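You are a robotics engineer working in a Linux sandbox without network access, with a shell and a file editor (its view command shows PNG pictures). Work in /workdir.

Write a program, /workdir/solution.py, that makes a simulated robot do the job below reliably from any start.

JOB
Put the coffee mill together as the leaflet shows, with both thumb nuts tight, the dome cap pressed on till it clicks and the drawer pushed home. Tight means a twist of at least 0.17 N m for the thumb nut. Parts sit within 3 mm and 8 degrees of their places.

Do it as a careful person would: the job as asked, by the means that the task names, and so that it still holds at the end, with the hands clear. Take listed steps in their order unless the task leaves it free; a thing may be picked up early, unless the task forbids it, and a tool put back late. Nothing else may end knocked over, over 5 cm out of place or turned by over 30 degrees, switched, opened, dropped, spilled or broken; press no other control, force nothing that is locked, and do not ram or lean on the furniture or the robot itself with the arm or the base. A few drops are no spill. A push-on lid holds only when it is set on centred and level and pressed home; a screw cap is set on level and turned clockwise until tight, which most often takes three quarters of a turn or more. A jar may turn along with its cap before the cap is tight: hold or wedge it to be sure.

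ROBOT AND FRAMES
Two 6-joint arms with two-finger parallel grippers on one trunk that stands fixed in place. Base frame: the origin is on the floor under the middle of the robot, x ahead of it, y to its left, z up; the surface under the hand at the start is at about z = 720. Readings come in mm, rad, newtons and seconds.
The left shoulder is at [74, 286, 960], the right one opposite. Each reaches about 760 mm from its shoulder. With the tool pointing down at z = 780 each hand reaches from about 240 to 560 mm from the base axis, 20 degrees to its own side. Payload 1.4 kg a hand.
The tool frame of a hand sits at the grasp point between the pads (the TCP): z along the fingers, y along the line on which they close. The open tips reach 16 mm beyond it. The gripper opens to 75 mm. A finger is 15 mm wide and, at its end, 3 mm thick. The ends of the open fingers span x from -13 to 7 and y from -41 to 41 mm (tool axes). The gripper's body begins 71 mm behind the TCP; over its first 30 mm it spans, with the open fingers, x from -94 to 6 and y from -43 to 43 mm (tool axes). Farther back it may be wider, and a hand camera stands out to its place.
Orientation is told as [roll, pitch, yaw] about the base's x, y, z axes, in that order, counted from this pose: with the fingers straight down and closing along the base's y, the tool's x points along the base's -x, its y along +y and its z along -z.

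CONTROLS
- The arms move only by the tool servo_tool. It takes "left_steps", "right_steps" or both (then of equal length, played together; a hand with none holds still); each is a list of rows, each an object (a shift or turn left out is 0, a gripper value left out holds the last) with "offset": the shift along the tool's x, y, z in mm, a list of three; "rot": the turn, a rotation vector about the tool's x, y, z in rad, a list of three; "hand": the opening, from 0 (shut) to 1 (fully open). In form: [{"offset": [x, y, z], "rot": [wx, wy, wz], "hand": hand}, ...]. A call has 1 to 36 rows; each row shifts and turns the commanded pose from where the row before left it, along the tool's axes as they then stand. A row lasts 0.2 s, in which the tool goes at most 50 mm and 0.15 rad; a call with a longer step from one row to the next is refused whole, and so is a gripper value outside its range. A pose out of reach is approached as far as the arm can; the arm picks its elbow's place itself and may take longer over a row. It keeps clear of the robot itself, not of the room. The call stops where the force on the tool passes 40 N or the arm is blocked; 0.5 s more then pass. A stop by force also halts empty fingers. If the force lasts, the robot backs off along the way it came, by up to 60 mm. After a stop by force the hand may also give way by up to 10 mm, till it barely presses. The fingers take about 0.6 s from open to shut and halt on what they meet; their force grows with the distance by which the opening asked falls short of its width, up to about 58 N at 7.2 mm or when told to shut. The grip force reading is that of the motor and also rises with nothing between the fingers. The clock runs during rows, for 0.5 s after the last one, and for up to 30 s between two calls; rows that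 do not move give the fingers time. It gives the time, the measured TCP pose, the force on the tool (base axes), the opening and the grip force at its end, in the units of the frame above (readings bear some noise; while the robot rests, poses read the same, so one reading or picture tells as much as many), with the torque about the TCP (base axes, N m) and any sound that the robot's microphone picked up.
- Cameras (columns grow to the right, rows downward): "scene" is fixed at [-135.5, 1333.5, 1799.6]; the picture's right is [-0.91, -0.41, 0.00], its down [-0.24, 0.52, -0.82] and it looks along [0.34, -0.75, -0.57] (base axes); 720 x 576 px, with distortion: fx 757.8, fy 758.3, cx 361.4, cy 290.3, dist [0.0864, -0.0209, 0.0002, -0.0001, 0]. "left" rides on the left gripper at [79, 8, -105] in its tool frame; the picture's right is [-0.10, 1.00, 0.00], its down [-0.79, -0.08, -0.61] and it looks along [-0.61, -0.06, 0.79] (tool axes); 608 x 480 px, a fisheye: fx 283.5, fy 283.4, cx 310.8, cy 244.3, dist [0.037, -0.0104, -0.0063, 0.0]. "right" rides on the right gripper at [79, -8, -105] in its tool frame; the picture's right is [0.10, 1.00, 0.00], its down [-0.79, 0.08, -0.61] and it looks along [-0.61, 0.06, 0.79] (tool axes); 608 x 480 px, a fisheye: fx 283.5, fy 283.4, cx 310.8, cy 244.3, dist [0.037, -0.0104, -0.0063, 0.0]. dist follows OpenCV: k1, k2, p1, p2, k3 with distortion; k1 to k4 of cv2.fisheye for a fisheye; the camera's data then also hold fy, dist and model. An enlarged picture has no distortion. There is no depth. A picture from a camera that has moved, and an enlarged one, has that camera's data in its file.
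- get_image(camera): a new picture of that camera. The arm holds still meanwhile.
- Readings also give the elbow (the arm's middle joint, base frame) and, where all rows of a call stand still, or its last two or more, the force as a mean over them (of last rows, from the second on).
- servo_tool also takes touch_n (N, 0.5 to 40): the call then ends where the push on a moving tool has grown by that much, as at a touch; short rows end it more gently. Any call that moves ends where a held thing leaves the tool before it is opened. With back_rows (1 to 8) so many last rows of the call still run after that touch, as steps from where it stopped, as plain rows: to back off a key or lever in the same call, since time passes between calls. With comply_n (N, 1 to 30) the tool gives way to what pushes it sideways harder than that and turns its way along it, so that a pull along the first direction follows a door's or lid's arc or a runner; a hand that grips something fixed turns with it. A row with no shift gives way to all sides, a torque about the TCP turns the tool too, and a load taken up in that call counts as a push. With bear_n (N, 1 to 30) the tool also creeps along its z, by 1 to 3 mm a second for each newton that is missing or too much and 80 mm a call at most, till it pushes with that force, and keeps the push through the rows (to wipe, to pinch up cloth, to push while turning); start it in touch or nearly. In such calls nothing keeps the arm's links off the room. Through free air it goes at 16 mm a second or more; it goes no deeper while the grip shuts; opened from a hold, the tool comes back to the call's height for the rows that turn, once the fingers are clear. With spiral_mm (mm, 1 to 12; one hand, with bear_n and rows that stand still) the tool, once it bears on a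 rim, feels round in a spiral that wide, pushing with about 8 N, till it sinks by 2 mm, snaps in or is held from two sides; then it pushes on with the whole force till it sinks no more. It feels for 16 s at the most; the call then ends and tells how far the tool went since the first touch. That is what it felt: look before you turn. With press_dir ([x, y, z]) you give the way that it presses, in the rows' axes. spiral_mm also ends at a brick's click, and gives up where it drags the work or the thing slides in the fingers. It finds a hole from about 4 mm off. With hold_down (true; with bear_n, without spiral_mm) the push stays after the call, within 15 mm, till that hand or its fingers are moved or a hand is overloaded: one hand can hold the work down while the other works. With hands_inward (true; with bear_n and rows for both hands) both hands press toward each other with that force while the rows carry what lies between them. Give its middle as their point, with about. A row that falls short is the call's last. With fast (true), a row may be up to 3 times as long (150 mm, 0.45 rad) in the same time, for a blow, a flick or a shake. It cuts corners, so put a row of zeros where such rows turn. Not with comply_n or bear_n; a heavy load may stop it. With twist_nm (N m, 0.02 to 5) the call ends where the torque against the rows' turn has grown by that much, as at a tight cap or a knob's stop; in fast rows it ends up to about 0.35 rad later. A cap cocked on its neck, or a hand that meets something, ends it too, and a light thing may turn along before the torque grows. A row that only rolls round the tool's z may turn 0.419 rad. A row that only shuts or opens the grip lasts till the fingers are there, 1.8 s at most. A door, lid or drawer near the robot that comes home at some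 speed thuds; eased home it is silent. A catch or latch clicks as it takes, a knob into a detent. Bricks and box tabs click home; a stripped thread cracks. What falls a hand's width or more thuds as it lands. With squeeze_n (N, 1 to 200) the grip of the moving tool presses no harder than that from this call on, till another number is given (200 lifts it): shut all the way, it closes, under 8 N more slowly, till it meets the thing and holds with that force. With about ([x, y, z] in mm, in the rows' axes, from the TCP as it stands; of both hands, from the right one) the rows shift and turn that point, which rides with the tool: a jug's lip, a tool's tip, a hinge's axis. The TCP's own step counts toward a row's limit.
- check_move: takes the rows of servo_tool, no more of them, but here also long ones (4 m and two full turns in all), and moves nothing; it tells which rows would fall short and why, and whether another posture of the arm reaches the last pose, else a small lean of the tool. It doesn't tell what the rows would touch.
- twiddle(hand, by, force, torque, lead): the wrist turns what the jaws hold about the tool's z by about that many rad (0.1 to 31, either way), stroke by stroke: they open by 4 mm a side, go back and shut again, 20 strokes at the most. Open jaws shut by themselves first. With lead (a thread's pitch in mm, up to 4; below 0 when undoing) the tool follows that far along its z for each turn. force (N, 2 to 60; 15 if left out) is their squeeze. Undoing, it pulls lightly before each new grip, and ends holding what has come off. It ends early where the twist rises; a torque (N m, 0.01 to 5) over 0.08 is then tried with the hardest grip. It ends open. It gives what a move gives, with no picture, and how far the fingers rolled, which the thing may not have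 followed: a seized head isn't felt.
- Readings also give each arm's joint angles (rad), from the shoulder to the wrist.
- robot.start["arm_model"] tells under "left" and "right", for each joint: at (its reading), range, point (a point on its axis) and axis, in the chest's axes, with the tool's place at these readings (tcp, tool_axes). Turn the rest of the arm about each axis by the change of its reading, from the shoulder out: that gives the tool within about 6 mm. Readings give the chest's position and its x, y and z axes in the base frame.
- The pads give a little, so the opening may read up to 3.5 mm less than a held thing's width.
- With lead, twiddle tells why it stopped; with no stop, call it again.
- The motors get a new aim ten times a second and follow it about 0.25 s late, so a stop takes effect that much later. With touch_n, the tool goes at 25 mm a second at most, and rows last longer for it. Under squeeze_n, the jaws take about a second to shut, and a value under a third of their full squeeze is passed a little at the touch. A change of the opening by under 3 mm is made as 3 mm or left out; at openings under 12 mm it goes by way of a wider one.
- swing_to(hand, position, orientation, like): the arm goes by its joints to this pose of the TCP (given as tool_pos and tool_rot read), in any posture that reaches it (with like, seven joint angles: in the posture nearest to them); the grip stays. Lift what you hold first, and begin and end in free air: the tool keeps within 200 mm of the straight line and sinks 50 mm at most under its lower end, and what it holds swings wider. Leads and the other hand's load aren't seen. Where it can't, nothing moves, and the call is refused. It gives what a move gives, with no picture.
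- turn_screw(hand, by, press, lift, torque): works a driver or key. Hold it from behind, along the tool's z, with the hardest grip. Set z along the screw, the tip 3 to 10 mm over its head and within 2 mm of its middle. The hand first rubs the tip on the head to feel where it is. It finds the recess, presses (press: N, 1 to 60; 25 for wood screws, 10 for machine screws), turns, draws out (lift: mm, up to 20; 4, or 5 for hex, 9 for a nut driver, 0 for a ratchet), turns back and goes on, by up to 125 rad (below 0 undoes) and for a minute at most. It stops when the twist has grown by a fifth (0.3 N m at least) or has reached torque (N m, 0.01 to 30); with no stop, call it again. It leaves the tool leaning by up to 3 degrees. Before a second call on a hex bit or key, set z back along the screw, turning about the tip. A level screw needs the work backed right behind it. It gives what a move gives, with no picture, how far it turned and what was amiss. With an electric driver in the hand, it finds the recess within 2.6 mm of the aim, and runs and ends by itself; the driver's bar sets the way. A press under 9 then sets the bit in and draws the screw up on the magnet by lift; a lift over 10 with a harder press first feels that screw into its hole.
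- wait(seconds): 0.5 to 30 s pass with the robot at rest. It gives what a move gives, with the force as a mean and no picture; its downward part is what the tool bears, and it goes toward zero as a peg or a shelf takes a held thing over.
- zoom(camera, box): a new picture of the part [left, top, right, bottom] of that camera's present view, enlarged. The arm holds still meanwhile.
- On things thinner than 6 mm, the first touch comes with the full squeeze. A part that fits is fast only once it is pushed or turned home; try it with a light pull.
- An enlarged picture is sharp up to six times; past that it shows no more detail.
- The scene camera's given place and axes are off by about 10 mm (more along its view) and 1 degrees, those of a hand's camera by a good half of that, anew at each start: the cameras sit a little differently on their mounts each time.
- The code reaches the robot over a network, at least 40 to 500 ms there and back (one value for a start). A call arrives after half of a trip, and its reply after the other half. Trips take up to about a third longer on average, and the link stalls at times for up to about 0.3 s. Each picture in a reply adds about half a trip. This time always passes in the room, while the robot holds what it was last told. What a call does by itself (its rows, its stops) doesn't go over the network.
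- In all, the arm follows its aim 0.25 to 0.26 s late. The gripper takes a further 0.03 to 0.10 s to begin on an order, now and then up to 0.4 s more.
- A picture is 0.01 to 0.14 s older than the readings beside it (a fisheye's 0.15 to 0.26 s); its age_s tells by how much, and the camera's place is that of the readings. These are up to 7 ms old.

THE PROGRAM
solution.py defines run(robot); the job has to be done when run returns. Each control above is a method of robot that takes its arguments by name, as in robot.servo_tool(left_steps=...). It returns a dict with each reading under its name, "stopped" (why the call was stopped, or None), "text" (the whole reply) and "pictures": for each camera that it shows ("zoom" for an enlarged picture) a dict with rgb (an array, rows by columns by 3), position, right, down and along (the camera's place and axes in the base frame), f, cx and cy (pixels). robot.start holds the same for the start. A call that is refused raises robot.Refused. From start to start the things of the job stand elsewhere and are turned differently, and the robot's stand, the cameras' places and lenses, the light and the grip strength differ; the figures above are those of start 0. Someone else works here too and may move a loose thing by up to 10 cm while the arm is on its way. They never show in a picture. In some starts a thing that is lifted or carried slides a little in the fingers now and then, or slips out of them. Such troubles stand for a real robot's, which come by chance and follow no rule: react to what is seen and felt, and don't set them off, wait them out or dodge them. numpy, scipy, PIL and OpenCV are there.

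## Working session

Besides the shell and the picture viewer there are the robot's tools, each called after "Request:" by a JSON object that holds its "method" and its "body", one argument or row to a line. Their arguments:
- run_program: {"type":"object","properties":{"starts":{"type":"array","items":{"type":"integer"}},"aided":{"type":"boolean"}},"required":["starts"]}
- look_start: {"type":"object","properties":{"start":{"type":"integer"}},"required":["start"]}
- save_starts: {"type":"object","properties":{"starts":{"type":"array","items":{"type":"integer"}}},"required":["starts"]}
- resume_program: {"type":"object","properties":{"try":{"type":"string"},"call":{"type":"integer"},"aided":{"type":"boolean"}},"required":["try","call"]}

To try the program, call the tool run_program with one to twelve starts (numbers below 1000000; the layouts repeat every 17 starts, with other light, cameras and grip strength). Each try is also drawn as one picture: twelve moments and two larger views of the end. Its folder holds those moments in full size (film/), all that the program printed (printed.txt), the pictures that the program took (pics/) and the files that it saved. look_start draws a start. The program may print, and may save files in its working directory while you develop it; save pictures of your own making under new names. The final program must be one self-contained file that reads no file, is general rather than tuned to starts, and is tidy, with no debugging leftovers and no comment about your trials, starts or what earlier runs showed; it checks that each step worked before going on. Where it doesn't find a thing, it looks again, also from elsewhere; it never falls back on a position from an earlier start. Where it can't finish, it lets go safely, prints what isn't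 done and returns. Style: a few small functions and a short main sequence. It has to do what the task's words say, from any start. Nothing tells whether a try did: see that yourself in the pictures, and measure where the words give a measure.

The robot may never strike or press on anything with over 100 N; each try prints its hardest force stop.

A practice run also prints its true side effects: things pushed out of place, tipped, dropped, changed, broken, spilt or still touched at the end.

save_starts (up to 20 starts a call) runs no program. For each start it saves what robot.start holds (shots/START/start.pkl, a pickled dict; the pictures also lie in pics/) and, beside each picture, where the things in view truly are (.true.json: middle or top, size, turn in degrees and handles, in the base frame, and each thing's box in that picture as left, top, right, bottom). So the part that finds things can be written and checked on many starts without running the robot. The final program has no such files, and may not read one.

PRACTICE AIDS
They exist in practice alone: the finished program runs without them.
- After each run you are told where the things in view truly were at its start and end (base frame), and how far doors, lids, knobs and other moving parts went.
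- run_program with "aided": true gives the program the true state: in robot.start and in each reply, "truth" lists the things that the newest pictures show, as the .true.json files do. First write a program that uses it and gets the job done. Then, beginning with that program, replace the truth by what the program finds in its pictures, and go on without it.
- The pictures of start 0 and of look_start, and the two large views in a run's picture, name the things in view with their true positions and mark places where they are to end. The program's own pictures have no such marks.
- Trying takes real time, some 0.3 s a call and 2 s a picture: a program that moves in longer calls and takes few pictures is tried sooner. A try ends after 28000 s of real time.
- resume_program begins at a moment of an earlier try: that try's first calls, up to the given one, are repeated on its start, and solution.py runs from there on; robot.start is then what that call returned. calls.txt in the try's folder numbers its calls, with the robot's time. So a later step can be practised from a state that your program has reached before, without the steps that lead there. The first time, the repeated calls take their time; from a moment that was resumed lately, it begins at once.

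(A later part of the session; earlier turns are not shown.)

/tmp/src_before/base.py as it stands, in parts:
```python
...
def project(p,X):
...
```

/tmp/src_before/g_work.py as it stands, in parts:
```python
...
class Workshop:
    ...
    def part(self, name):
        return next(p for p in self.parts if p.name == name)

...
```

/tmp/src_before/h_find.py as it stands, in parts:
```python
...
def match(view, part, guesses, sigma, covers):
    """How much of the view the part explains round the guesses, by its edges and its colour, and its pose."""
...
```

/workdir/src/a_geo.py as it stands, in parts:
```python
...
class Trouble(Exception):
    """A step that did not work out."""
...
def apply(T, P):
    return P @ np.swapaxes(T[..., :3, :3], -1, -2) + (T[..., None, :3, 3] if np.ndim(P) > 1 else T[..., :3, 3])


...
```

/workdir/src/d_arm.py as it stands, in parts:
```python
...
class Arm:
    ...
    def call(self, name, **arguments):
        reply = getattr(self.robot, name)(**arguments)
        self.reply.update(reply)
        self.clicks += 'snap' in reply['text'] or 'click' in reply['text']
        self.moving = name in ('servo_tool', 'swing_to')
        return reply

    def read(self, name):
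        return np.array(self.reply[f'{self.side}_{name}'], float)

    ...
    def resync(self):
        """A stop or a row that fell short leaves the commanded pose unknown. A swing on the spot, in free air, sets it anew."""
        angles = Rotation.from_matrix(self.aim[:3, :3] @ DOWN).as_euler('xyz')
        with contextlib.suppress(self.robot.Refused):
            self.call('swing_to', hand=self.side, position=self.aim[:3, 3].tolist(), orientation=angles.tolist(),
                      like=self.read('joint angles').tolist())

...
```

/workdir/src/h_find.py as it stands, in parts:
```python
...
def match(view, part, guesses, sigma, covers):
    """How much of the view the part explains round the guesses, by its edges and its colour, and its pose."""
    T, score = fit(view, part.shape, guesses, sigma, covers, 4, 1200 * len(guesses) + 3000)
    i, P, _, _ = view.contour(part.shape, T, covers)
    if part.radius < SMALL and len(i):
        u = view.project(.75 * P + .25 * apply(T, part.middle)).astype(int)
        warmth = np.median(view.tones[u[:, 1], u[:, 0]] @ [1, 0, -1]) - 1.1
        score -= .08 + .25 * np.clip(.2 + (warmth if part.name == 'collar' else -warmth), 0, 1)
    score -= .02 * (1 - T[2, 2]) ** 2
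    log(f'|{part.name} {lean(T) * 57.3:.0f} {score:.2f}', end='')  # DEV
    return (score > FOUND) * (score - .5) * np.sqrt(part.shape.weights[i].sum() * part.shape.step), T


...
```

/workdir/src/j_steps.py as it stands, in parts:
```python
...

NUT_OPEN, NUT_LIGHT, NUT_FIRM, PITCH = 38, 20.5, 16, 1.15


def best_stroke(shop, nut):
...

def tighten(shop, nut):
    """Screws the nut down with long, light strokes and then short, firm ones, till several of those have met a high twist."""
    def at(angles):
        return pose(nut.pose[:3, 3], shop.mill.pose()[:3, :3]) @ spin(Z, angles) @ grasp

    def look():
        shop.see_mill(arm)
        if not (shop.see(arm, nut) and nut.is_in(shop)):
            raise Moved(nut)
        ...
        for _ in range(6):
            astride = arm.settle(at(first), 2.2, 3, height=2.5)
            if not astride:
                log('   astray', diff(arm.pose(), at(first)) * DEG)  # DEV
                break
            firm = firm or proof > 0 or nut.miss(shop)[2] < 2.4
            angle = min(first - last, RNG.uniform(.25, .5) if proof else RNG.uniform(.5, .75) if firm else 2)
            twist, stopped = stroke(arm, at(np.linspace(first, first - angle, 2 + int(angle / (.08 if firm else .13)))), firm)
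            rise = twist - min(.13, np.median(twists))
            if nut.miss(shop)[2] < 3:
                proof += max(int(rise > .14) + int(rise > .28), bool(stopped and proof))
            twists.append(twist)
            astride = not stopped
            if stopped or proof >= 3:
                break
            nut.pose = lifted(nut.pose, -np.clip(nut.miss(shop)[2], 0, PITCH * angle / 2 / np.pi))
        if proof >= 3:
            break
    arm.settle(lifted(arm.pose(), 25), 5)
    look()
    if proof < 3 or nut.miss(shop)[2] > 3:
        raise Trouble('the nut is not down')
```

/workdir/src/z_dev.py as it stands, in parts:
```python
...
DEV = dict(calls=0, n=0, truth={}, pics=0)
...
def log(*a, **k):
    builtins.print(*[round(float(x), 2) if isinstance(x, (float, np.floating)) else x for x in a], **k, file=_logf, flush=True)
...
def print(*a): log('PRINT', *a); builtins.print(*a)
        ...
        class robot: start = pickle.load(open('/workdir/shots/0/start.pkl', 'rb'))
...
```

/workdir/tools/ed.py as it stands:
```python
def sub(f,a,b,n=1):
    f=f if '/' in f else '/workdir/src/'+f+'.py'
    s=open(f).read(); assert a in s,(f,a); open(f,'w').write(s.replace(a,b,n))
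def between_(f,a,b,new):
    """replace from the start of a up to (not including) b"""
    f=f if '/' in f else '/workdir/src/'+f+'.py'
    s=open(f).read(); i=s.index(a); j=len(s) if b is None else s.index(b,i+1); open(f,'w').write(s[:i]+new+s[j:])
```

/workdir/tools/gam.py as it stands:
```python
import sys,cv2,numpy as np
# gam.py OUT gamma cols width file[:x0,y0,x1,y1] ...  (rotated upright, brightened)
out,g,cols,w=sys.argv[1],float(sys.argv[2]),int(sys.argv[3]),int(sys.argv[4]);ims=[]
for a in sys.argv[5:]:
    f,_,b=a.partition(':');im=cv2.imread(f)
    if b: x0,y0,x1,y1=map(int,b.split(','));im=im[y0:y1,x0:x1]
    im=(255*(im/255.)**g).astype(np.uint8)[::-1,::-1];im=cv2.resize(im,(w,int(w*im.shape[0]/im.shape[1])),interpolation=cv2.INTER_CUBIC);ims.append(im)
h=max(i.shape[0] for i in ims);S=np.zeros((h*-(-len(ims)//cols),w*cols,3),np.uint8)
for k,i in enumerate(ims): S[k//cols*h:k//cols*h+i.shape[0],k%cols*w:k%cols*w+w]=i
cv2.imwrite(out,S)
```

```bash
cd /workdir; ls runs | tail -14 | tr '\n' ' '
for s in 119 120 121 122 123 127 128 130 132 133 134 135; do echo "== $s"; grep -h -E "PRINT Try|PRINT Check|final|force|thud|crack" runs/039_start$s/log.txt | cut -c1-170 | head -8; done | head -c 7000
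```

```text
038_start64 038_start86 039_start119 039_start120 039_start121 039_start122 039_start123 039_start127 039_start128 039_start130 039_start132 039_start133 039_start134 039_start135 == 119
PRINT Trying again: the hand does not get round the spindle.
  final crank [-0.4 -0.2  1.3  4.5  1.1  1. ]
  final drawer [-0.8 -0.9  1.9 -0.1 -0.5 -0. ]
== 120
  final crank [-0.   0.1  2.   4.9  1.1  7.3]
  final drawer [ 1.  -1.5  0.8  0.1 -0.5 -0.2]
== 121
PRINT Trying again: the hopper is not where it was.
PRINT Trying again: the case is not where it was.
PRINT Trying again: the case is not where it was.
  final crank [-0.9 -0.5  2.1  4.8 -0.3 14.2]
  final drawer [ 1.5 -0.2 -0.1 -0.2 -0.5 -0.2]
== 122
PRINT Trying again: the nut is not where it was.
  final crank [-2.1 -0.8  1.6  4.9  1.3 14.4]
  final drawer [ 0.1  2.2  1.8  0.1 -0.4  0. ]
== 123
  final crank [-1.4  0.8  1.7  4.   0.4 16.6]
  final drawer [-0.2  0.9  1.6  0.1 -0.9  0.2]
== 127
  final crank [ 0.9  1.7  0.   3.9 -0.2  3.6]
  final drawer [ 0.   1.7  1.1  0.  -0.9  0.3]
== 128
  final crank [1.4 1.6 0.7 5.4 1.2 1.3]
  final drawer [-0.8  0.9  2.   0.3 -0.2  0.1]
== 130
PRINT Trying again: the cap is not where it was.
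PRINT Trying again: the cap does not go in.
  final crank [0.3 3.  1.5 4.5 3.4 2.8]
  final drawer [-1.9 -0.8  3.8  0.5 -0.9  0.4]
== 132
PRINT Trying again: the nut is not where it was.
  final crank [ 0.2  1.4  0.3  4.5  2.9 -4.9]
  final drawer [-0.3  2.3  1.6  0.2 -0.1  0.1]
== 133
   #869 right servo_tool F[ 0.4 -0.5 -2.8] M[-0.07, -0.07, -0.01] gap 0.0 :: heard: thud | stopped in row 9 (right hand): the held thing left the tool; the commanded pose
PRINT Trying again: the hand met something.
  final crank [ 1.1  0.2  0.9  3.6  2.3 10. ]
  final drawer [ 0.4  0.4  1.3  0.1 -0.8  0.3]
== 134
PRINT Trying again: the hopper is not where it was.
  final crank [-0.5  1.3  0.7  4.2  2.1  5.5]
  final drawer [ 0.9  0.5  1.2  0.  -0.6 -0.1]
== 135
PRINT Trying again: the bush is not where it was.
  final crank [-0.2  0.5  0.3  4.5  2.7 16.4]
  final drawer [ 0.1  0.5  1.8  0.3 -0.8  0.2]
```

View /workdir/runs/039_start120/film.png

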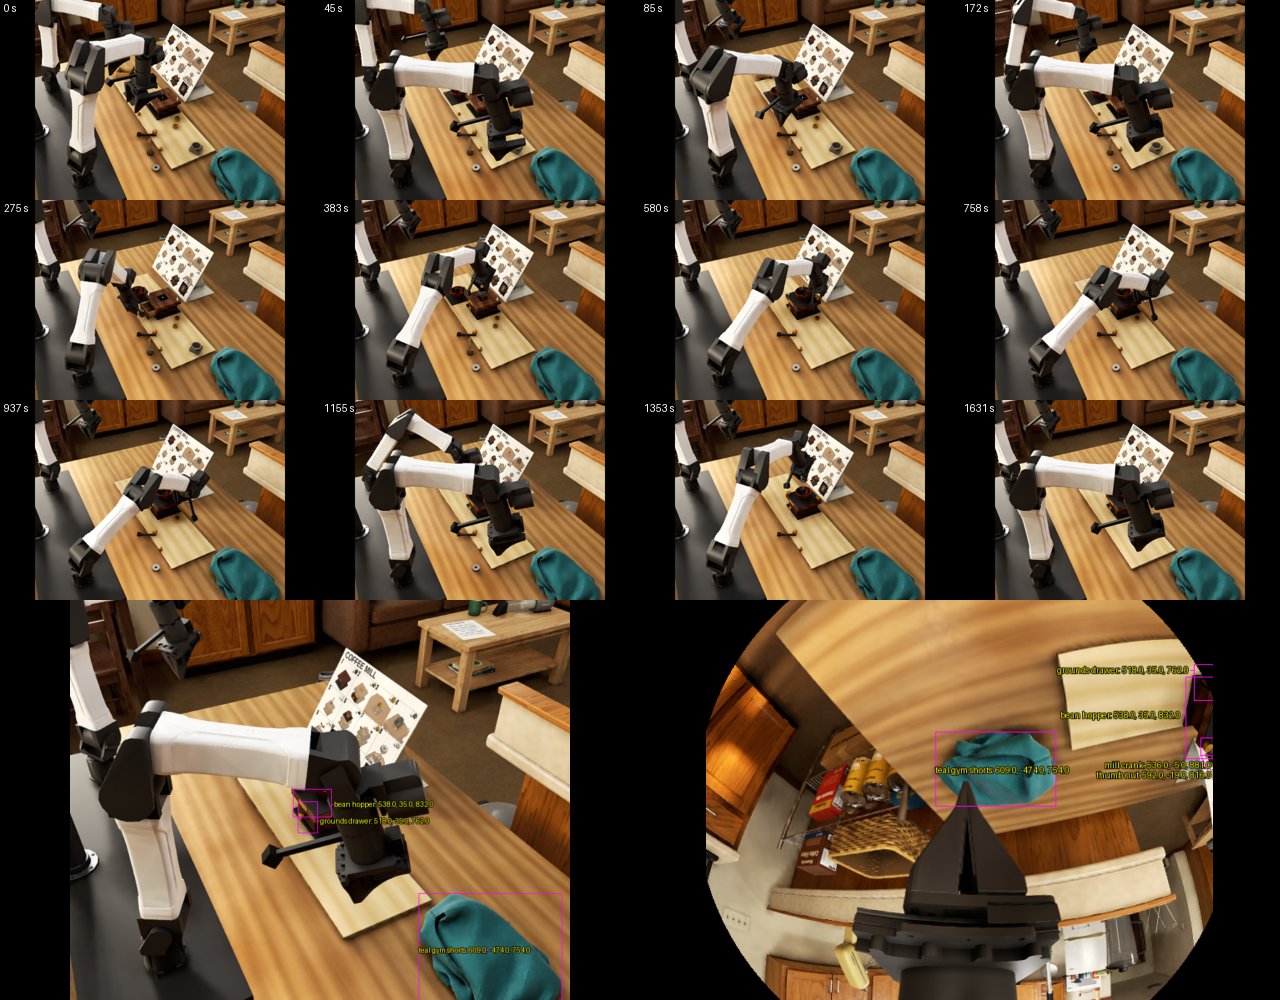

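```bash
cd /workdir; ls runs/039_start120/ | grep -E '^d[0-9]+_(cap|crank|drawer)' | tail -5; tail -3 runs/039_start120/calls.txt | cut -c1-300; grep -E "press|click|snap" runs/039_start120/log.txt | tail -4 | cut -c1-200
for s in 119 120 121 122 123 127 128 130 132 133 134 135; do echo -n "$s: "; awk '/ firm | light /{for(i=1;i<=NF;i++) if($i=="M") m[++n]=$(i+1)} /CHECKPOINT [56]nut/{printf "n=%d last:", n; for(k=n-5;k<=n;k++) printf " %s", m[k]; printf " | "; n=0}' runs/039_start$s/log.txt; grep -h "^END" runs/039_start$s/log.txt | cut -c1-20; done
```

```text
d191_cap.jpg
d198_cap.jpg
d200_cap.jpg
d202_crank.jpg
d204_drawer.jpg
1027 1626.2 s zoom
1028 1627.3 s swing_to
1029 1630.7 s servo_tool
   press 14 [ 0.3  1.   1.3 -0.1  0.1 -0. ] [0.7 1.6 1.2] 14.7
   #1008 right servo_tool F[-4.9 -2.6  1.3] M[0.02, -0.08, -0.03] gap 14.7 :: heard: snap
   press 20 [ 0.7  0.9 -0.7  0.2  0.1 -0. ] [-4.9 -2.6  1.3] 14.7
119: n=63 last: 0.15 0.16 0.09 0.1 0.09 0.24 | n=41 last: 0.08 0.04 0.04 0.04 0.38 0.39 | END wall 4114.32 cal
120: n=71 last: 0.18 0.23 0.02 0.23 0.01 0.51 | n=35 last: 0.03 0.11 0.09 0.08 0.45 0.28 | END wall 3282.06 cal
121: n=58 last: 0.04 0.05 0.12 0.22 0.29 0.28 | n=40 last: 0.1 0.06 0.05 0.05 0.24 0.4 | END wall 4427.12 cal
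122: n=69 last: 0.09 0.03 0.17 0.17 0.32 0.65 | n=40 last: 0.14 0.06 0.09 0.1 0.32 0.59 | END wall 3906.17 cal
123: n=54 last: 0.1 0.01 0.06 0.05 0.38 0.38 | n=34 last: 0.15 0.07 0.06 0.12 0.4 0.31 | END wall 4062.76 cal
127: n=74 last: 0.2 0.02 -0.02 0.04 0.38 0.38 | n=45 last: 0.04 0.03 0.08 0.15 0.16 0.26 | END wall 3324.43 cal
128: n=62 last: 0.1 0.04 0.27 0.21 0.26 0.29 | n=57 last: 0.12 0.01 -0.01 0.01 0.15 0.26 | END wall 3969.27 cal
130: n=61 last: 0.05 -0.05 0.08 0.16 0.09 0.38 | n=34 last: 0.09 0.06 0.12 0.12 0.51 0.27 | END wall 4826.87 cal
132: n=55 last: 0.01 0.11 0.1 0.22 0.46 0.3 | n=39 last: 0.08 0.08 0.03 0.19 0.67 0.32 | END wall 4162.29 cal
133: n=79 last: 0.12 0.07 0.27 0.12 0.22 0.38 | n=44 last: 0.03 0.07 0.1 0.26 0.26 0.33 | END wall 3930.0 call
134: n=79 last: 0.12 0.13 0.1 0.35 0.38 0.38 | n=40 last: 0.04 0.06 0.03 0.12 0.28 0.35 | END wall 4181.76 cal
135: n=99 last: 0.06 0.11 0.1 0.43 0.14 0.36 | n=46 last: 0.18 0.1 0.2 0.2 0.19 0.43 | END wall 4168.41 cal
```

```bash
cd /workdir; python - <<'EOF'
import re
for s in (119,120,127,128,130,133,135):
    out=[]
    for l in open(f'runs/039_start{s}/log.txt'):
        m=re.match(r'\s+(firm|light) gap (\S+) off \[(.*?)\] M (\S+)',l)
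        if m: out.append(('F' if m[1]=='firm' else 'l')+m[4].replace('0.','.')+('' ))
        m=re.match(r' d\d+ nut (\S+) at \[\s*(\S+)\s+(\S+)\s+(\S+?)\s*\]',l)
        if m and out: out.append(f'[z{float(m[4])-4:.1f}]')
        if 'stopped' in l and out: out.append('<S>')
        if re.match('CHECKPOINT [56]nut',l): print(s,' '.join(out[-34:])); out=[]
EOF
python tools/gam.py /tmp/v.png .7 2 500 runs/039_start120/d200_cap.jpg runs/039_start120/d202_crank.jpg
```

```text
119 F.05 [z1.7] F.01 F.09 F.04 F.06 F.02 F.07 [z1.1] F.07 F.09 F.05 F.07 F.15 F.08 [z0.4] F.07 F.13 F.05 F.01 F.14 F.66 [z-0.1] F-.02 F.03 F.05 F.15 F.16 F.09 [z-0.2] F.1 F.09 F.24 [z-0.2]
119 [z2.6] l.09 F.11 F.04 F.03 F.05 F.02 [z1.9] F.09 F.08 F.08 F.06 F.05 F.02 [z1.2] F.04 F.11 F.02 F.0 F.09 F.11 [z0.5] F.03 F.01 F.05 F.1 F.08 F.04 [z0.1] F.04 F.04 F.38 F.39 [z-0.3]
120 F.04 F.07 F.07 F.11 F.01 F.05 [z0.2] F.09 F.08 F.09 F.08 F.11 F.08 [z-0.2] F.02 F.17 F.38 F.06 F.16 F.34 [z-0.5] F.02 F.12 F.04 F.14 F.15 F.18 [z-0.3] F.23 F.02 F.23 F.01 F.51 [z-0.5]
120 l.03 l.06 l.11 l.04 l.11 l.06 [z3.9] l.08 l.05 l.06 l.04 l.02 l.07 [z2.0] F.06 F.05 F.04 F.08 F.05 F.07 [z1.5] F.12 F.06 F.06 F.08 F.03 F.03 [z0.9] F.11 F.09 F.08 F.45 F.28 [z1.1]
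127 F.12 F.12 F.11 F.12 F.05 [z1.0] F.08 F.05 F.06 F.07 F.07 F.11 [z0.4] F.07 F.09 F.04 F.09 F.09 F.15 [z0.0] F.07 F.19 F.2 F.02 F-.02 F.04 [z-0.1] <S> F.38 [z0.1] [z-0.1] <S> F.38 [z-0.1]
127 F.11 [z1.9] F.02 F.08 F.11 F.09 F.15 F.01 [z1.4] F.13 F.05 F.07 F.09 F.09 F.09 [z0.9] F.09 F.1 F.1 F.1 F.09 F.07 [z0.1] F.11 F.4 F.13 F.04 F.03 F.08 [z0.0] F.15 F.16 F.26 [z-0.1]
128 F.09 F.11 [z2.1] F.06 F.11 F.05 F.07 F.07 F.11 [z1.3] F.07 F.06 F.05 F.05 F.06 F.07 [z0.8] F.07 F.05 F.12 F.08 F.06 F.03 [z0.3] F.05 F.03 F.1 F.04 F.27 F.21 [z-0.2] F.26 F.29 [z-0.5]
128 F.06 [z1.0] F.01 F.07 F.02 F.08 F.09 F.1 [z0.2] F.01 F.12 F.07 F.1 F.02 F.09 [z-0.4] F.07 F.23 F.34 F.02 F.17 F.02 [z-0.3] F-.03 F.0 F.17 F.12 F.01 F-.01 [z-0.2] F.01 F.15 F.26 [z-0.6]
130 F.06 F.03 [z1.0] F-.01 F.03 F.08 F.13 F.15 F.07 [z0.7] F.1 F.07 F.03 F.07 F.06 F.05 [z0.6] F.05 F.01 F.02 F.08 F.23 F.15 [z-0.2] F.16 F.05 F-.05 F.08 F.16 F.09 [z-0.6] <S> F.38 [z0.1]
130 [z5.7] l.09 l.04 l.05 l.08 l.04 l.01 [z4.0] l.11 l.07 l.1 l.03 l.06 l.09 [z2.5] l.0 F.06 F.05 F.11 F.12 F.06 [z1.7] F.07 F.05 F.07 F-.02 F.09 F.06 [z1.1] F.12 F.12 F.51 F.27 [z0.9]
133 F.1 F.08 [z1.7] F.08 F.06 F.07 F.09 F.09 F.07 [z1.3] F.05 F.06 F.03 F.08 F.11 F.06 [z0.9] F.07 F.1 F.08 F.09 F.07 F.1 [z0.1] F.06 F.12 F.07 F.27 F.12 F.22 [z-0.1] <S> F.38 [z-0.3]
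133 F.11 F.12 [z1.9] F.1 F.08 F.11 F-.01 F.08 F.1 [z1.3] F-.07 F.01 F.12 F.08 F-.03 F.04 [z0.7] F.09 F.04 F.09 F.12 F.11 F.13 [z0.2] F.1 F.12 F.03 F.07 F.1 F.26 [z-0.3] F.26 F.33 [z-0.7]
135 F.08 [z1.0] F.11 F.11 F.1 F.11 F.0 F.16 [z0.4] F.09 F.09 F-.01 F.1 F.13 F.08 [z0.0] F.06 F.11 F.09 F.14 F.05 F.12 [z-0.4] F.14 F-.05 F.06 F.06 F.11 F.1 [z-0.7] F.43 F.14 F.36 [z-0.5]
135 [z2.2] F.05 F.11 F.04 F.07 F.07 F.06 [z1.8] F.07 F.09 F.1 F.1 F.11 F.07 [z0.9] F.06 F.05 F.13 F.03 F.08 F.09 [z0.5] F.11 F.09 F.25 F.09 F.18 F.1 [z0.0] F.2 F.2 F.19 F.43 [z0.2]
```

View /tmp/v.png

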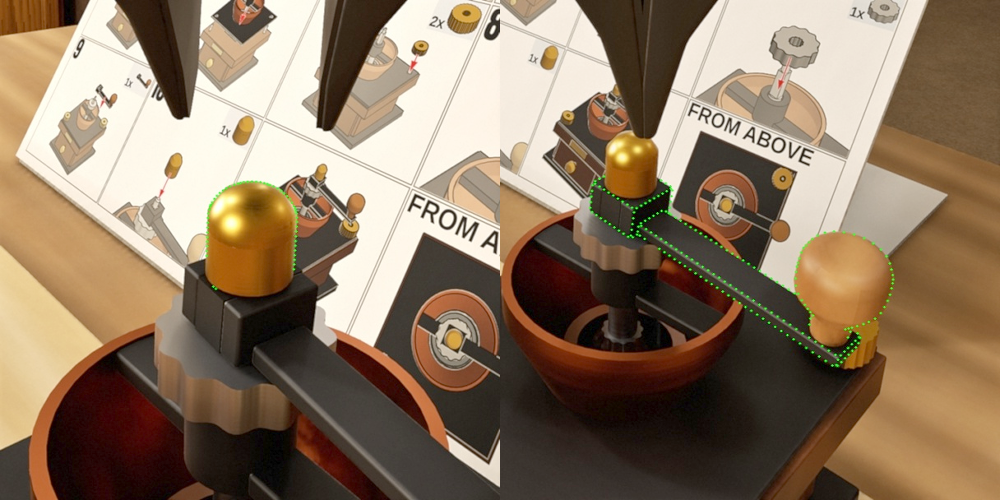

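```bash
cd /workdir; grep -E "^\s+(firm|light) |CHECKPOINT [56]nut|stopped|^stroke" runs/039_start119/log.txt | awk '/CHECKPOINT 5nut/{exit} {print}' | tail -16 | cut -c1-170; echo; grep -E "^\s+(firm|light) |CHECKPOINT [56]nut|stopped|^stroke" runs/039_start128/log.txt | tail -22 | cut -c1-170
```

```text
   firm gap 22.1 off [1.  1.3 0.3 0.5 0.  0.8] M 0.08 grip 57.0
   firm gap 22.1 off [ 1.1  0.   0.8  0.8 -0.1  1. ] M 0.07 grip 54.3
   firm gap 23.0 off [0.5 1.6 0.1 0.6 0.1 0.8] M 0.13 grip 56.1
   firm gap 23.8 off [ 0.3  0.6 -0.3  0.6  0.   1. ] M 0.05 grip 57.7
   firm gap 23.5 off [0.9 1.4 0.5 0.5 0.1 1. ] M 0.01 grip 57.1
   firm gap 22.1 off [ 0.6  1.1 -0.1  0.7  0.   0.8] M 0.14 grip 56.8
   firm gap 22.7 off [ 0.5  1.2  0.5  0.2 -0.9  3. ] M 0.66 grip 57.9
   firm gap 22.4 off [-0.1  0.4  0.1  0.8  0.4  0.5] M -0.02 grip 51.6
   firm gap 22.4 off [ 0.6  1.6  1.1  0.7 -0.2  0.7] M 0.03 grip 50.6
   firm gap 23.0 off [ 0.9  1.6 -0.3  0.6 -0.2  0.9] M 0.05 grip 53.8
   firm gap 23.2 off [ 0.7  1.1 -0.8  0.5 -0.3  1.1] M 0.15 grip 56.9
   firm gap 23.5 off [ 0.9  1.7 -0.4  0.7 -0.7  1.7] M 0.16 grip 58.1
   firm gap 23.2 off [ 1.3  1.5 -0.2  0.6 -0.7  1.4] M 0.09 grip 55.8
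   firm gap 23.5 off [ 1.1  2.3  0.   0.5 -0.6  1.9] M 0.1 grip 56.8
   firm gap 23.2 off [ 0.8  1.4 -0.6  0.4 -0.4  1.5] M 0.09 grip 57.5
   firm gap 23.5 off [ 1.2  2.3  0.2  0.7 -1.   1.6] M 0.24 grip 58.4

   firm gap 23.5 off [-0.6 -1.4  1.   0.8  0.1  0.2] M 0.01 grip 50.7
   firm gap 22.2 off [ 0.6  0.1 -0.3  0.8 -0.2  0.6] M 0.12 grip 47.8
   firm gap 23.5 off [ 0.2 -0.3 -0.3  0.5  0.1  0.7] M 0.07 grip 50.3
   firm gap 23.8 off [ 1.5 -0.1 -1.   0.3 -0.   0.5] M 0.1 grip 42.9
   firm gap 23.3 off [ 0.9  0.1 -1.   0.4 -0.3  0.3] M 0.02 grip 49.8
   firm gap 22.0 off [-0.2 -1.6 -0.   0.3 -0.2  0.6] M 0.09 grip 44.8
   firm gap 23.3 off [-0.  -1.3 -0.3  0.2 -0.1  0.3] M 0.07 grip 50.1
   firm gap 23.8 off [ 1.3  0.4  0.   0.2 -0.2  1.5] M 0.23 grip 50.2
   firm gap 22.0 off [-0.2 -1.3 -0.7  0.4  0.1  2.5] M 0.34 grip 48.0
   firm gap 22.7 off [ 2.1  0.8 -0.7  0.5 -0.3  0.7] M 0.02 grip 43.9
   firm gap 22.0 off [ 1.4 -0.8  0.2  0.4 -0.4  1.5] M 0.17 grip 44.8
   firm gap 22.7 off [ 2.  -0.3  0.1  0.3 -0.1  0.9] M 0.02 grip 44.0
   firm gap 22.7 off [ 1.1  0.4 -0.1  0.7 -0.1  0.9] M -0.03 grip 47.1
   firm gap 22.7 off [ 1.3  0.1 -0.5  0.6 -0.5  1. ] M 0.0 grip 46.6
   firm gap 22.0 off [ 1.6 -0.3  0.1  0.5 -0.4  1.9] M 0.17 grip 43.6
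   firm gap 22.2 off [ 0.8  0.4 -0.8  0.5 -0.3  1.4] M 0.12 grip 42.7
   firm gap 22.4 off [ 1.8 -0.1 -0.5  0.6 -0.2  0.7] M 0.01 grip 44.0
   firm gap 22.9 off [ 1.6  0.6  0.5  0.6 -0.3  0.9] M -0.01 grip 46.8
   firm gap 22.4 off [ 1.4  0.2 -0.4  0.6 -0.2  1. ] M 0.01 grip 44.5
   firm gap 23.3 off [ 1.   0.4 -0.9  0.5 -0.4  1.6] M 0.15 grip 48.0
   firm gap 22.2 off [ 1.1  0.2 -0.7  0.4 -0.1  2.4] M 0.26 grip 42.1
CHECKPOINT 6nut 940 pics 190 t 1541.7 cpu 131.1
```

```bash
cd /workdir; grep -v -E "creep|^\|| dq " runs/039_start121/log.txt | grep -n -E -B7 -A2 "PRINT Trying" | cut -c1-170 | head -c 5000; echo; grep -v -E "creep|^\|| dq " runs/039_start130/log.txt | awk '/CHECKPOINT 8crank/{f=1} f' | grep -E "PLAN|PRINT|stuck|felt|entered|press|cap 0" | cut -c1-140 | head -c 6000
```

```text
163- d80 spindle 0.80 at [ 0.2  1.1 -6.9] lean 0 yaw 89 moved [ 0.1 -0.  -0.1 -0.3  1.5 -2.7]
164-  miss [ 0.2  1.1  0.5  0.1  0.3 -1.4]
165-CHECKPOINT spindle_in 369 pics 90 t 517.2 cpu 118.83
166-CHECKPOINT 3spindle 369 pics 90 t 517.2 cpu 118.85
167-PLAN hopper left cost 3.97 G [ 4.9 -2.8 57.8] tilt 35.99 w 22 place None
168- d81 hopper 0.27 at [-80.9 171.4 -80.9] lean 15 yaw -179 moved [ -7.9   7.2  -6.3   4.6 -14.3   0.3]
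169- d82 hopper 0.30 at [-85.8 162.4 -61.9] lean 10 yaw -179 moved [-13.1  -1.8  12.6   7.1  -5.8   0.9]
170:PRINT Trying again: the hopper is not where it was.
171- d83 scan left [-118.8  177.2  125.5] t 534.4 cpu 120.34
172- d84 spot [-14. 174.] r 91 -> hopper  cpu 122.48
--
183-   sink [ 1.2  0.7 87.8  0.  -0.2 -0. ] [ 4.8 -3.3 -1.8]
184-   sink [ 0.   1.  80.   0.2  0.1 -0.1] [-2.6  1.1 -4. ]
185-   sink [ 0.8  1.2 77.1 -0.1  0.2  0. ] [-0.2  1.6 -3.5]
186-   sink [-1.3  0.5 64.   0.1  0.3 -0. ] [-5.1  3.5 -4.6]
187-   sink [ 2.   1.3 59.2 -0.2 -0.1  0.1] [-1.1  0.8 -3. ]
188-   sink [ 1.1  0.8 52.8 -0.2 -0.1  0.1] [ 3.9 -3.1 -3.6]
189- d91 mill 0.27 [ 0.5  1.6  1.4 -0.1  0.   0.1]
190:PRINT Trying again: the case is not where it was.
191-   slid 0.83 [ 0.  -0.1 -0.  -0.1  0.  -0. ]
192-   set down [ -6.1 -12.5 -16.7 -22.5 -25.2 -25.7] [ 2.2  0.1  0.4  0.5 -0.3 -0.2]
--
197- d95 hopper 0.83 at [-42.2 463.4 -81.7] lean 1 yaw -95 moved [ 0.  0. -0.  0. -0.  0.]
198- d96 hopper 0.78 at [-42.1 462.9 -82.1] lean 0 yaw -95 moved [ 0.1 -0.5 -0.4 -0.2  0.4  0.1]
199-   off [-0.3 -0.2  0.2  0.3 -0.5 -0.2]
200-   gap 21.4
201- d97 hopper 0.81 at [-45.4 462.3 -59.6] lean 0 yaw -95 moved [ 1.3  0.5  0.2  0.5 -0.7 -0.4]
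202-CHECKPOINT hopper_held 448 pics 105 t 619.8 cpu 126.88
203- d98 mill 0.23 [ 2.8 -2.6  0.4  0.1 -0.   0. ]
204:PRINT Trying again: the case is not where it was.
205-   slid 0.84 [ 0.1 -0.1 -0.2 -0.4 -0.4 -0.1]
206-   set down [ -7.2 -12.8 -18.5 -25.  -27.2] [ 2.   1.8 -0.2  0.4 -0.3 -0.1]

PLAN cap right cost 5.41 G [-3.8 -6.6 19. ] tilt 47.99 w 16 place None
 d204 cap 0.83 at [-35.8 -91.2 -74.4] lean 2 yaw -3 moved [ 0.2  4.  -1.3 -1.1  1.5 -1.4]
 d205 cap 0.70 at [-37.4 -90.8 -73. ] lean 1 yaw -1 moved [-1.5  0.4  1.4 -0.  -1.4  0.5]
 d206 cap 0.70 at [-37.9 -91.3 -72.4] lean 1 yaw -1 moved [-0.6 -0.5  0.5  0.2  0.   0.4]
 d207 cap 0.70 at [-37.  -91.2 -72.5] lean 1 yaw -1 moved [ 0.9  0.1 -0.1  0.1 -0.2  0.3]
 d208 cap 0.82 at [-39.9 -91.6 -45.8] lean 1 yaw -2 moved [-0.1 -0.2  0.3  0.6  0.  -0.3]
 d210 cap 0.89 at [ -0.7  -2.2 100. ] lean 1 yaw 15 moved [ 0.8  2.8 -0.6 -0.6 -0.4  0.3]
   stuck [ 2.4  2.3  8.5  0.6 -0.7  0. ]
   felt [-0.1  1.2  8.2  0.4 -0.2  0. ] [ 0.9 -0.2  2.1] bias [ 1.1 -1.  -0.2]
 d217 cap 0.90 at [ 2.3 -1.4 83.1] lean 1 yaw 16 moved [ 0.2  0.5 -0.1  0.2 -0.4 -0.2]
   stuck [ 1.8  0.2  8.1  1.3 -0.7 -0. ]
   felt [ 0.2 -1.   7.9 -0.1 -0.1 -0. ] [-0.9 -0.4  0.9] bias [ 1.  -0.3 -0.2]
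 d219 cap 0.89 at [ 2.1 -0.8 83.7] lean 1 yaw 14 moved [ 0.  -0.1  0.  -0.2 -0.1  0.1]
   stuck [ 1.6  0.7  8.7 -0.7 -1.1  0. ]
   felt [ 0.7  0.4  8.3  0.2 -0.   0. ] [-1.4 -0.4  2. ] bias [ 0.5 -0.6 -0.2]
 d221 cap 0.90 at [ 2.3 -0.1 83.9] lean 1 yaw 15 moved [-0.   0.2 -0.   0.4  0.3  0.1]
   stuck [ 1.8  1.4  8.9  1.  -0.6 -0. ]
   felt [ 0.  -0.   8.7 -0.1 -0.1  0. ] [-1.5  0.   0.9] bias [ 0.5 -0.6 -0.2]
 d223 cap 0.89 at [ 2.1 -0.3 83.5] lean 0 yaw 16 moved [-0.  -0.2  0.  -0.1 -0.2  0.1]
   stuck [ 1.6  1.2  8.5  0.2 -0.2 -0. ]
   felt [-0.9 -0.3  8.1  0.   0.2  0. ] [-0.2 -0.1  2.2] bias [ 1.1 -0.4 -0.2]
 d225 cap 0.89 at [ 2.   0.  83.9] lean 1 yaw 14 moved [ 0.  -0.   0.  -0.  -0.2  0. ]
   stuck [ 1.5  1.6  8.9  0.3 -1.2 -0. ]
 d227 cap 0.89 at [ -0.   -1.  100.8] lean 1 yaw 16 moved [-0.   0.2 -0.1  0.1  0.5 -0.4]
   stuck [ 2.4  0.4  8.1  0.1 -0.9 -0. ]
   felt [-1.6  0.1  8.2 -0.   0.5 -0. ] [5.7 2.  2.9] bias [ 2.1 -0.1  4.5]
 d234 cap 0.90 at [ 2.6 -1.9 83.8] lean 1 yaw 15 moved [ 0.  -0.3  0.1 -0.  -0.4  0.1]
   stuck [ 2.4 -0.3  8.8  0.6 -1.5 -0. ]
   felt [ 0.9 -1.9  9.2  0.1 -0.   0. ] [-0.7  0.2  0.5] bias [1.5 1.3 4.5]
 d236 cap 0.90 at [ 3.5 -3.1 83.4] lean 1 yaw 16 moved [ 0.   0.1 -0.   0.   0.   0.1]
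   stuck [ 3.3 -1.5  8.4  2.3 -1.9 -0. ]
   felt [-0.5 -0.4  8.3  0.1  0.  -0. ] [3.4 1.2 3. ] bias [1.8 1.7 4.5]
 d238 cap 0.88 at [ 2.5  0.2 83.4] lean 1 yaw 14 moved [-0.1 -0.2  0.  -0.3 -0.1 -0.3]
   stuck [ 2.3  1.8  8.4 -0.7 -0.  -0. ]
   felt [-0.8 -0.   8.3 -0.2 -0.  -0. ] [0.  0.3 0.2] bias [2.4 1.6 4.5]
 d240 cap 0.89 at [ 2.2  0.8 83.8] lean 1 yaw 15 moved [ 0.1  0.1  0.   0.5 -0.4 -0. ]
   stuck [ 2.1  2.4  8.8 -0.2 -0.8 -0. ]
   felt [ 0.1 -1.   8.5  0.   0.2  0. ] [ 1.  -1.5  0.1] bias [2.3 2.4 4.5]
 d242 cap 0.89 at [ 2.9 -1.2 83.7] lean 1 yaw 15 moved [ 0.1  0.1 -0.   0.1 -0.3  0. ]
   stuck [ 2.7  0.4  8.7  0.6 -1.2 -0. ]
 d244 cap 0.91 at [ -0.5  -1.4 100.4] lean 1 yaw 14 moved [-0.1  0.1 -0.   0.2  0.7  0. ]
   stuck [ 2.4  1.2  8.9  0.7 -0.8  0. ]
   felt [-0.2  1.5  8.6  0.1 -0.3 -0. ] [5.9 0.4 2.6] bias [ 0.8 -0.9  0. ]
 d248 cap 0.90 at [ 1.3 -0.1 83.7] lean 1 yaw 15 moved [-0.  -0.2  0.  -0.2  0.  -0.1]
   stuck [ 2.   2.   8.7  0.5 -0.7  0. ]
   felt [-0.2 -1.   8.6  0.1  0.   0. ] [-0.6  0.3  0.3] bias [ 0.9 -0.1  0. ]
 d250 cap 0.88 at [ 1.6 -2.7 83.7] lean 1 yaw 15 moved [ 0.1  0.   0.   0.2 -0.5  0.1]
   stuck [ 2.3 -0.5  8.7  0.8 -0.7 -0. ]
   felt [ 0.6 -0.5  8.6  0.1 -0.1  0. ] [-0.3 -0.6  1. ] bias [0.4 0.3 0. ]
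 d252 cap 0.89 at [ 0.8 -2.3 83.7] lean 1 yaw 15 moved [-0.1 -0.2  0.   0.   0.1 -0.1]
   stuck [ 1.5 -0.1  8.7  0.3  0.   0. ]
   felt [ 0.4 -0.   8.8  0.1  0.2  0. ] [-0.4 -0.6  1.5] bias [0.1 0.3 0. ]
 d254 cap 0.88 at [ 0.2 -0.5 83.8] lean 1 yaw 15 moved [-0.   0.  -0.  -0.   0.2 -0.1]
   stuck [ 0.9  1.7  8.8  0.  -0.8 -0. ]
   felt [-0.5  0.3  8.3 -0.  -0.1 -0. ] [2.1 0.9 2. ] bias [0.5 0.1 0. ]
 d256 cap 0.88 at [ 0.  -0.4 83.7] lean 1 yaw 15 moved [-0.  -0.  -0.  -0.1  0.1 -0.1]
   stuck [ 0.7  1.8  8.7  0.2 -0.3 -0. ]
PRINT Trying again: the cap does not go in.
 d257 cap 0.91 at [ -90.7 -206.   -71.9] lean 1 yaw -85 moved [-1.9  1.2 -1.1 -0.1  0.5 -0.3]
PLAN cap right cost 2.86 G [ 1.5 -5.5 16.8] tilt 35.99 w 16 place None
 d258 cap 0.91 at [ -90.1 -202.9  -73.1] lean 1 yaw -86 moved [ 0.3  3.2 -2.3 -0.4  1.  -1.3]
 d259 cap 0.84 at [ -91.9 -201.2  -72.2] lean 1 yaw -86 moved [-1.8  1.6  0.9  0.6  0.3 -1. ]
 d260 cap 0.84 at [ -92.  -200.3  -72.3] lean 1 yaw -86 moved [-0.1  0.9 -0.1  0.1 -0.  -0.8]
 d261 cap 0.84 at [ -92.3 -200.2  -72.4] lean 1 yaw -86 moved [-0.3  0.1 -0.1  0.2  0.1 -0.9]
 d262 cap 0.87 at [ -90.1 -200.   -45.1] lean 2 yaw -85 moved [ 0.5 -2.8  0.1 -0.4  0.2 -0.2]
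 d264 cap 0.82 at [-0.7 -3.8 98.5] lean 0 yaw -46 moved [ 0.4  0.7 -0.4 -0.6 -0.1 -0.4]
   stuck [ 1.9  2.   7.7  0.5 -0.6  0. ]
   felt [-0.2  0.4  7.6  0.1  0.1  0. ] [0.9 1.  3.1] bias [0.4 0.9 0. ]
 d268 cap 0.84 at [ 1.1 -0.5 83. ] lean 2 yaw -45 moved [-0.1 -0.2  0.1  1.  -0.5 -0.5]
   stuck [ 1.9  2.2  8.   1.5 -1.3 -0. ]
   felt [ 1.2  2.8  5.4  0.4 -0.   0. ] [ 0.5 -0.3 -0.4] bias [-0.5 -1.1  0. ]
 d270 cap 0.84 at [ 0.1  0.3 77.2] lean 1 yaw -45 moved [-0.5 -0.7  0.3  0.4  0.5 -0. ]
   entered [ 1.   3.   2.2  1.1  0.1 -0. ]
   press 14 [ 1.   1.8  1.   0.3 -0.4 -0. ] [-2.1  1.   2.6] 14.4
   press 20 [ 0.4  3.3 -0.1  0.4 -0.1 -0. ] [8.  2.1 3.9] 14.4
 d272 cap 0.88 at [-0.6 -0.2 75.9] lean 1 yaw -44 moved [-0.  -1.4  0.4  0.2  0.5  1. ]
PRINT The coffee mill is put together.
```

```bash
cd /workdir; python tools/gam.py /tmp/v.png .6 2 600 runs/039_start121/d091_mill.jpg runs/039_start121/d098_mill.jpg; grep -h -E "^ d[0-9]+ mill 0\.[0-4]" runs/039_start*/log.txt | wc -l;  grep -h -E "^ d[0-9]+ mill " runs/039_start*/log.txt | wc -l; grep -E "^ d[0-9]+ mill 0\.[0-4]" runs/039_start*/log.txt | cut -c10-100 | head -50; grep -v -E "creep|^\|| dq " runs/039_start121/log.txt | sed -n 205,235p | cut -c1-130
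```

```text
3
1162
start121/log.txt: d91 mill 0.27 [ 0.5  1.6  1.4 -0.1  0.   0.1]
start121/log.txt: d98 mill 0.23 [ 2.8 -2.6  0.4  0.1 -0.   0. ]
start128/log.txt: d95 mill 0.48 [ 2.8 -1.9  2.  -0.2 -0.5  0.2]
   slid 0.84 [ 0.1 -0.1 -0.2 -0.4 -0.4 -0.1]
   set down [ -7.2 -12.8 -18.5 -25.  -27.2] [ 2.   1.8 -0.2  0.4 -0.3 -0.1]
 d99 hopper 0.85 at [-131.9  465.1  -81.5] lean 0 yaw -157 moved [-0.1  1.1  0.7  0.2 -0.3  0.1]
 d100 mill 0.82 [ 0.5 -0.   0.5 -0.2 -0.9  0. ]
PLAN hopper left cost 6.01 G [ 4.9 -2.8 57.8] tilt 35.99 w 22 place None
 d101 hopper 0.79 at [-132.   465.6  -81.3] lean 1 yaw -157 moved [-0.6  1.   0.2  0.  -0.2  0. ]
 d102 hopper 0.79 at [-132.   465.6  -81.3] lean 1 yaw -157 moved [ 0.  0. -0.  0.  0. -0.]
 d103 hopper 0.83 at [-132.2  465.1  -81.8] lean 0 yaw -157 moved [-0.2 -0.5 -0.5 -0.   0.2 -0.1]
   off [ 0.2  0.7  0.7  0.2 -0.1  0.2]
   gap 21.4
 d104 hopper 0.82 at [-134.2  464.2  -57.5] lean 0 yaw -157 moved [-0.7  0.7 -0.3  0.1  0.4  0.5]
CHECKPOINT hopper_held 493 pics 112 t 680.6 cpu 129.94
 d105 mill 0.70 [ 2.8 -0.5  2.4 -0.   0.  -0.1]
 d106 hopper 0.83 at [-4.   1.9 97.5] lean 0 yaw 180 moved [ 0.2  0.1 -0.3  0.1 -0.1 -0.1]
   sink [ 1.   0.7 92.1 -0.1 -0.3 -0.1] [-0.6 -0.5 -3.4]
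   sink [ 1.8  0.5 89.1 -0.1 -0.3 -0.1] [ 2.4 -1.3 -0.9]
   sink [-0.3  0.8 82.   0.2  0.2 -0.1] [-1.  -0.3 -3.3]
   sink [ 1.5  0.7 80.6  0.1  0.1 -0.1] [ 0.3  0.4 -2.9]
   sink [ 0.6  1.3 75.5  0.2  0.2 -0.1] [ 0.4  0.  -2.6]
   sink [ 0.7  0.8 63.6  0.   0.2  0.1] [-2.7  2.1 -3.9]
   sink [ 0.6 -0.5 57.  -0.1 -0.   0.1] [ 7.3 -3.5 -1.3]
   sink [ 1.3  1.7 53.2 -0.1  0.   0.2] [ 2.7 -1.3 -2.7]
 d107 mill 0.85 [ 2.8  0.4  0.9 -0.1 -0.2  0.5]
   line up [ 0.9 -0.6  0.4  0.   0.3 -0.5]
 d108 mill 0.86 [ 2.8 -0.3  0.3 -0.1 -0.1  0.7]
   line up [ 0.2  0.9  0.3 -0.1 -0.2 -0.3]
   sink [ 1.7  1.5 54.3  0.  -0.4 -0. ] [-1.6  1.  -3.7]
   sink [ 3.5  1.6 53.7 -0.2 -0.7  0. ] [ 2.6 -1.4 -1.9]
   sink [ 2.4  0.9 49.6 -0.2 -0.7 -0.1] [ 1.3  0.6 -3.2]
   sink [ 0.1  1.2 44.2  0.1 -0.1  0.1] [-1.7  0.7 -3.2]
   sink [ 1.3  0.8 41.6 -0.1 -0.2  0.2] [ 0.1 -0.1 -3.9]
```

View /tmp/v.png

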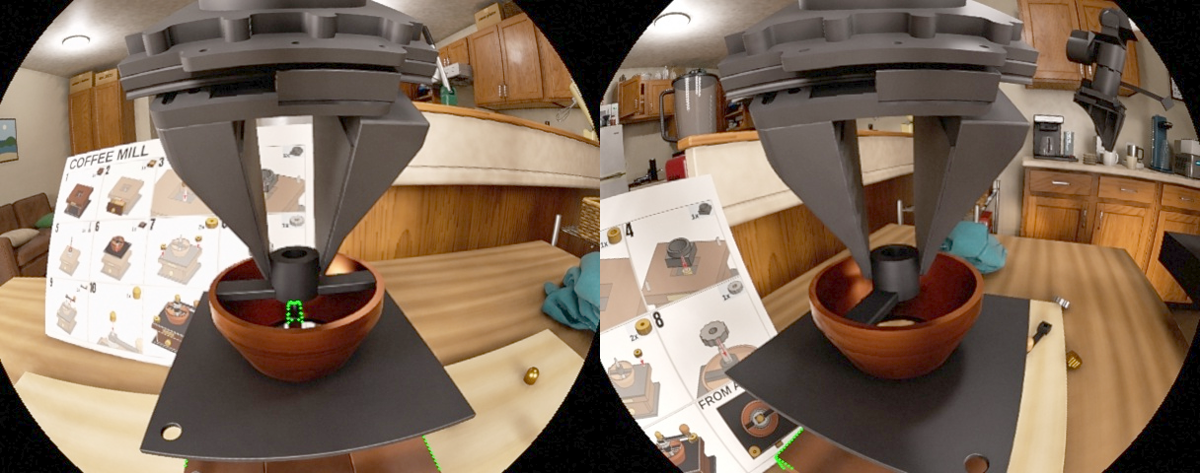

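```bash
cd /workdir; cat > /tmp/e.py <<'EOF'
exec(open('/workdir/tools/ed.py').read())
# stronger proof of tightness, and a report of it
sub('j_steps','NUT_OPEN, NUT_LIGHT, NUT_FIRM, PITCH = 38, 20.5, 16, 1.15\n','NUT_OPEN, NUT_LIGHT, NUT_FIRM, PITCH = 38, 20.5, 16, 1.15\nHIGH_TWISTS, PROOF = (.14, .2, .28), 5  # N m beyond friction: a stroke earns a point of proof for each that it passes\n')
sub('j_steps','proof += max(int(rise > .14) + int(rise > .28), bool(stopped and proof))','proof += max(np.searchsorted(HIGH_TWISTS, rise), bool(stopped and proof))')
sub('j_steps','proof >= 3','proof >= PROOF',9)
sub('j_steps','proof < 3','proof < PROOF',9)
sub('j_steps',"        raise Trouble('the nut is not down')\n","        raise Trouble('the nut is not down')\n    print(f'The nut is down and has borne a twist of {max(twists) - friction(twists):.2f} N m.')\n")
sub('j_steps','rise = twist - min(.13, np.median(twists))','rise = twist - friction(twists)')
sub('j_steps','def tighten(shop, nut):','''def friction(twists):
    """The twist that the wrist reads while the nut runs freely."""
    return min(.13, np.median(twists))


def tighten(shop, nut):''')
# refusals and index safety
sub('d_arm','''        reply = getattr(self.robot, name)(**arguments)
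''','''        try:
            reply = getattr(self.robot, name)(**arguments)
        except self.robot.Refused as refusal:
            raise Trouble(f'{name} was refused') from refusal
''')
sub('d_arm','contextlib.suppress(self.robot.Refused)','contextlib.suppress(Trouble)')
sub('h_find','u = view.project(.75 * P + .25 * apply(T, part.middle)).astype(int)','u = np.clip(view.project(.75 * P + .25 * apply(T, part.middle)).astype(int), 0, view.size - 1)')
EOF
python /tmp/e.py
cat > tools/final.sh <<'EOF'
#!/bin/bash
# final build: all modules without DEV lines
cd /workdir; cat src/[a-y]_*.py | grep -v '# DEV$' > "${1:-solution.py}"; python -c "import ast;ast.parse(open('${1:-solution.py}').read())"
EOF
chmod +x tools/final.sh; tools/final.sh /tmp/fin.py; wc /tmp/fin.py; awk 'length>120{n++} END{print n}' /tmp/fin.py
cat > tools/lint.py <<'EOF'
import ast,sys,builtins,re,collections,symtable
src=open(sys.argv[1]).read(); tree=ast.parse(src)
top=symtable.symtable(src,'s','exec'); G={s.get_name() for s in top.get_symbols() if s.is_assigned() or s.is_imported() or s.is_namespace()}
def walk(t):
    for s in t.get_symbols():
        if s.is_global() and s.is_referenced() and s.get_name() not in G and not hasattr(builtins,s.get_name()): print('UNDEFINED',s.get_name(),'in',t.get_name())
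        if t.get_type()=='function' and s.is_local() and not s.is_referenced() and s.get_name() not in('_','self','.0') and not any(s.get_name() in [x.get_name() for x in c.get_symbols() if x.is_free()] for c in t.get_children()): print('unused local',s.get_name(),'in',t.get_name())
    for c in t.get_children(): walk(c)
walk(top)
words=collections.Counter([n.id for n in ast.walk(tree) if isinstance(n,ast.Name) and isinstance(n.ctx,ast.Load)]+[n.attr for n in ast.walk(tree) if isinstance(n,ast.Attribute) and isinstance(n.ctx,ast.Load)])
for n in ast.walk(tree):
    if isinstance(n,(ast.FunctionDef,ast.ClassDef)) and not words[n.name] and n.name not in('run','__init__'): print('unused def',n.name)
    if isinstance(n,ast.Attribute) and isinstance(n.ctx,ast.Store) and not words[n.attr]: print('unused attr',n.attr)
for g in G:
    if not words[g] and g!='run': print('unused global',g)
print('longest functions',sorted(((n.end_lineno-n.lineno+1,n.name) for n in ast.walk(tree) if isinstance(n,ast.FunctionDef)),reverse=True)[:10])
EOF
python tools/lint.py /tmp/fin.py; grep -n '.\{121,\}' src/[a-y]_*.py | grep -v '# DEV$' | cut -d: -f1,2 | sed 's/src\///' | tr '\n' ' '
```

```text
 1883 11124 87082 /tmp/fin.py
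49
unused local a in lathe
unused local k in lathe
unused local centre in flow
unused local xy in edge_maps
unused local power in edge_maps
unused local step in go
unused local height in pad_spots
unused local drop in pad_spots
unused local up in pad_spots
unused local shop in finish
unused local shop in is_in
unused local nut in make_parts
unused local without in known
unused local labels in blobs
unused local top in search_mill
unused local blocks in in_the_way
unused local rest in places
unused local T in aim_crank
unused local terrain in aim_crank
unused local k in slide_in
unused global PALM
longest functions [(42, 'tighten'), (34, 'push_home'), (33, 'make_parts'), (31, 'search'), (29, 'slide_in'), (26, 'aim_crank'), (22, 'refine'), (21, '__init__'), (20, 'scan'), (18, 'play')]
b_shapes.py:80 d_arm.py:154 d_arm.py:168 e_plan.py:92 e_plan.py:116 f_parts.py:225 f_parts.py:227 f_parts.py:231 f_parts.py:235 f_parts.py:238 f_parts.py:244 f_parts.py:246 f_parts.py:249 f_parts.py:250 f_parts.py:251 f_parts.py:253 g_work.py:87 g_work.py:88 h_find.py:29 h_find.py:31 h_find.py:41 h_find.py:47 h_find.py:80 h_find.py:103 h_find.py:109 h_find.py:111 h_find.py:126 h_find.py:127 h_find.py:128 h_find.py:129 h_find.py:148 h_find.py:153 i_hand.py:24 i_hand.py:31 i_hand.py:95 i_hand.py:99 i_hand.py:210 j_steps.py:15 j_steps.py:26 j_steps.py:31 j_steps.py:43 j_steps.py:135 j_steps.py:170 j_steps.py:237 j_steps.py:246 j_steps.py:268 j_steps.py:295 k_job.py:44 k_job.py:45 
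```

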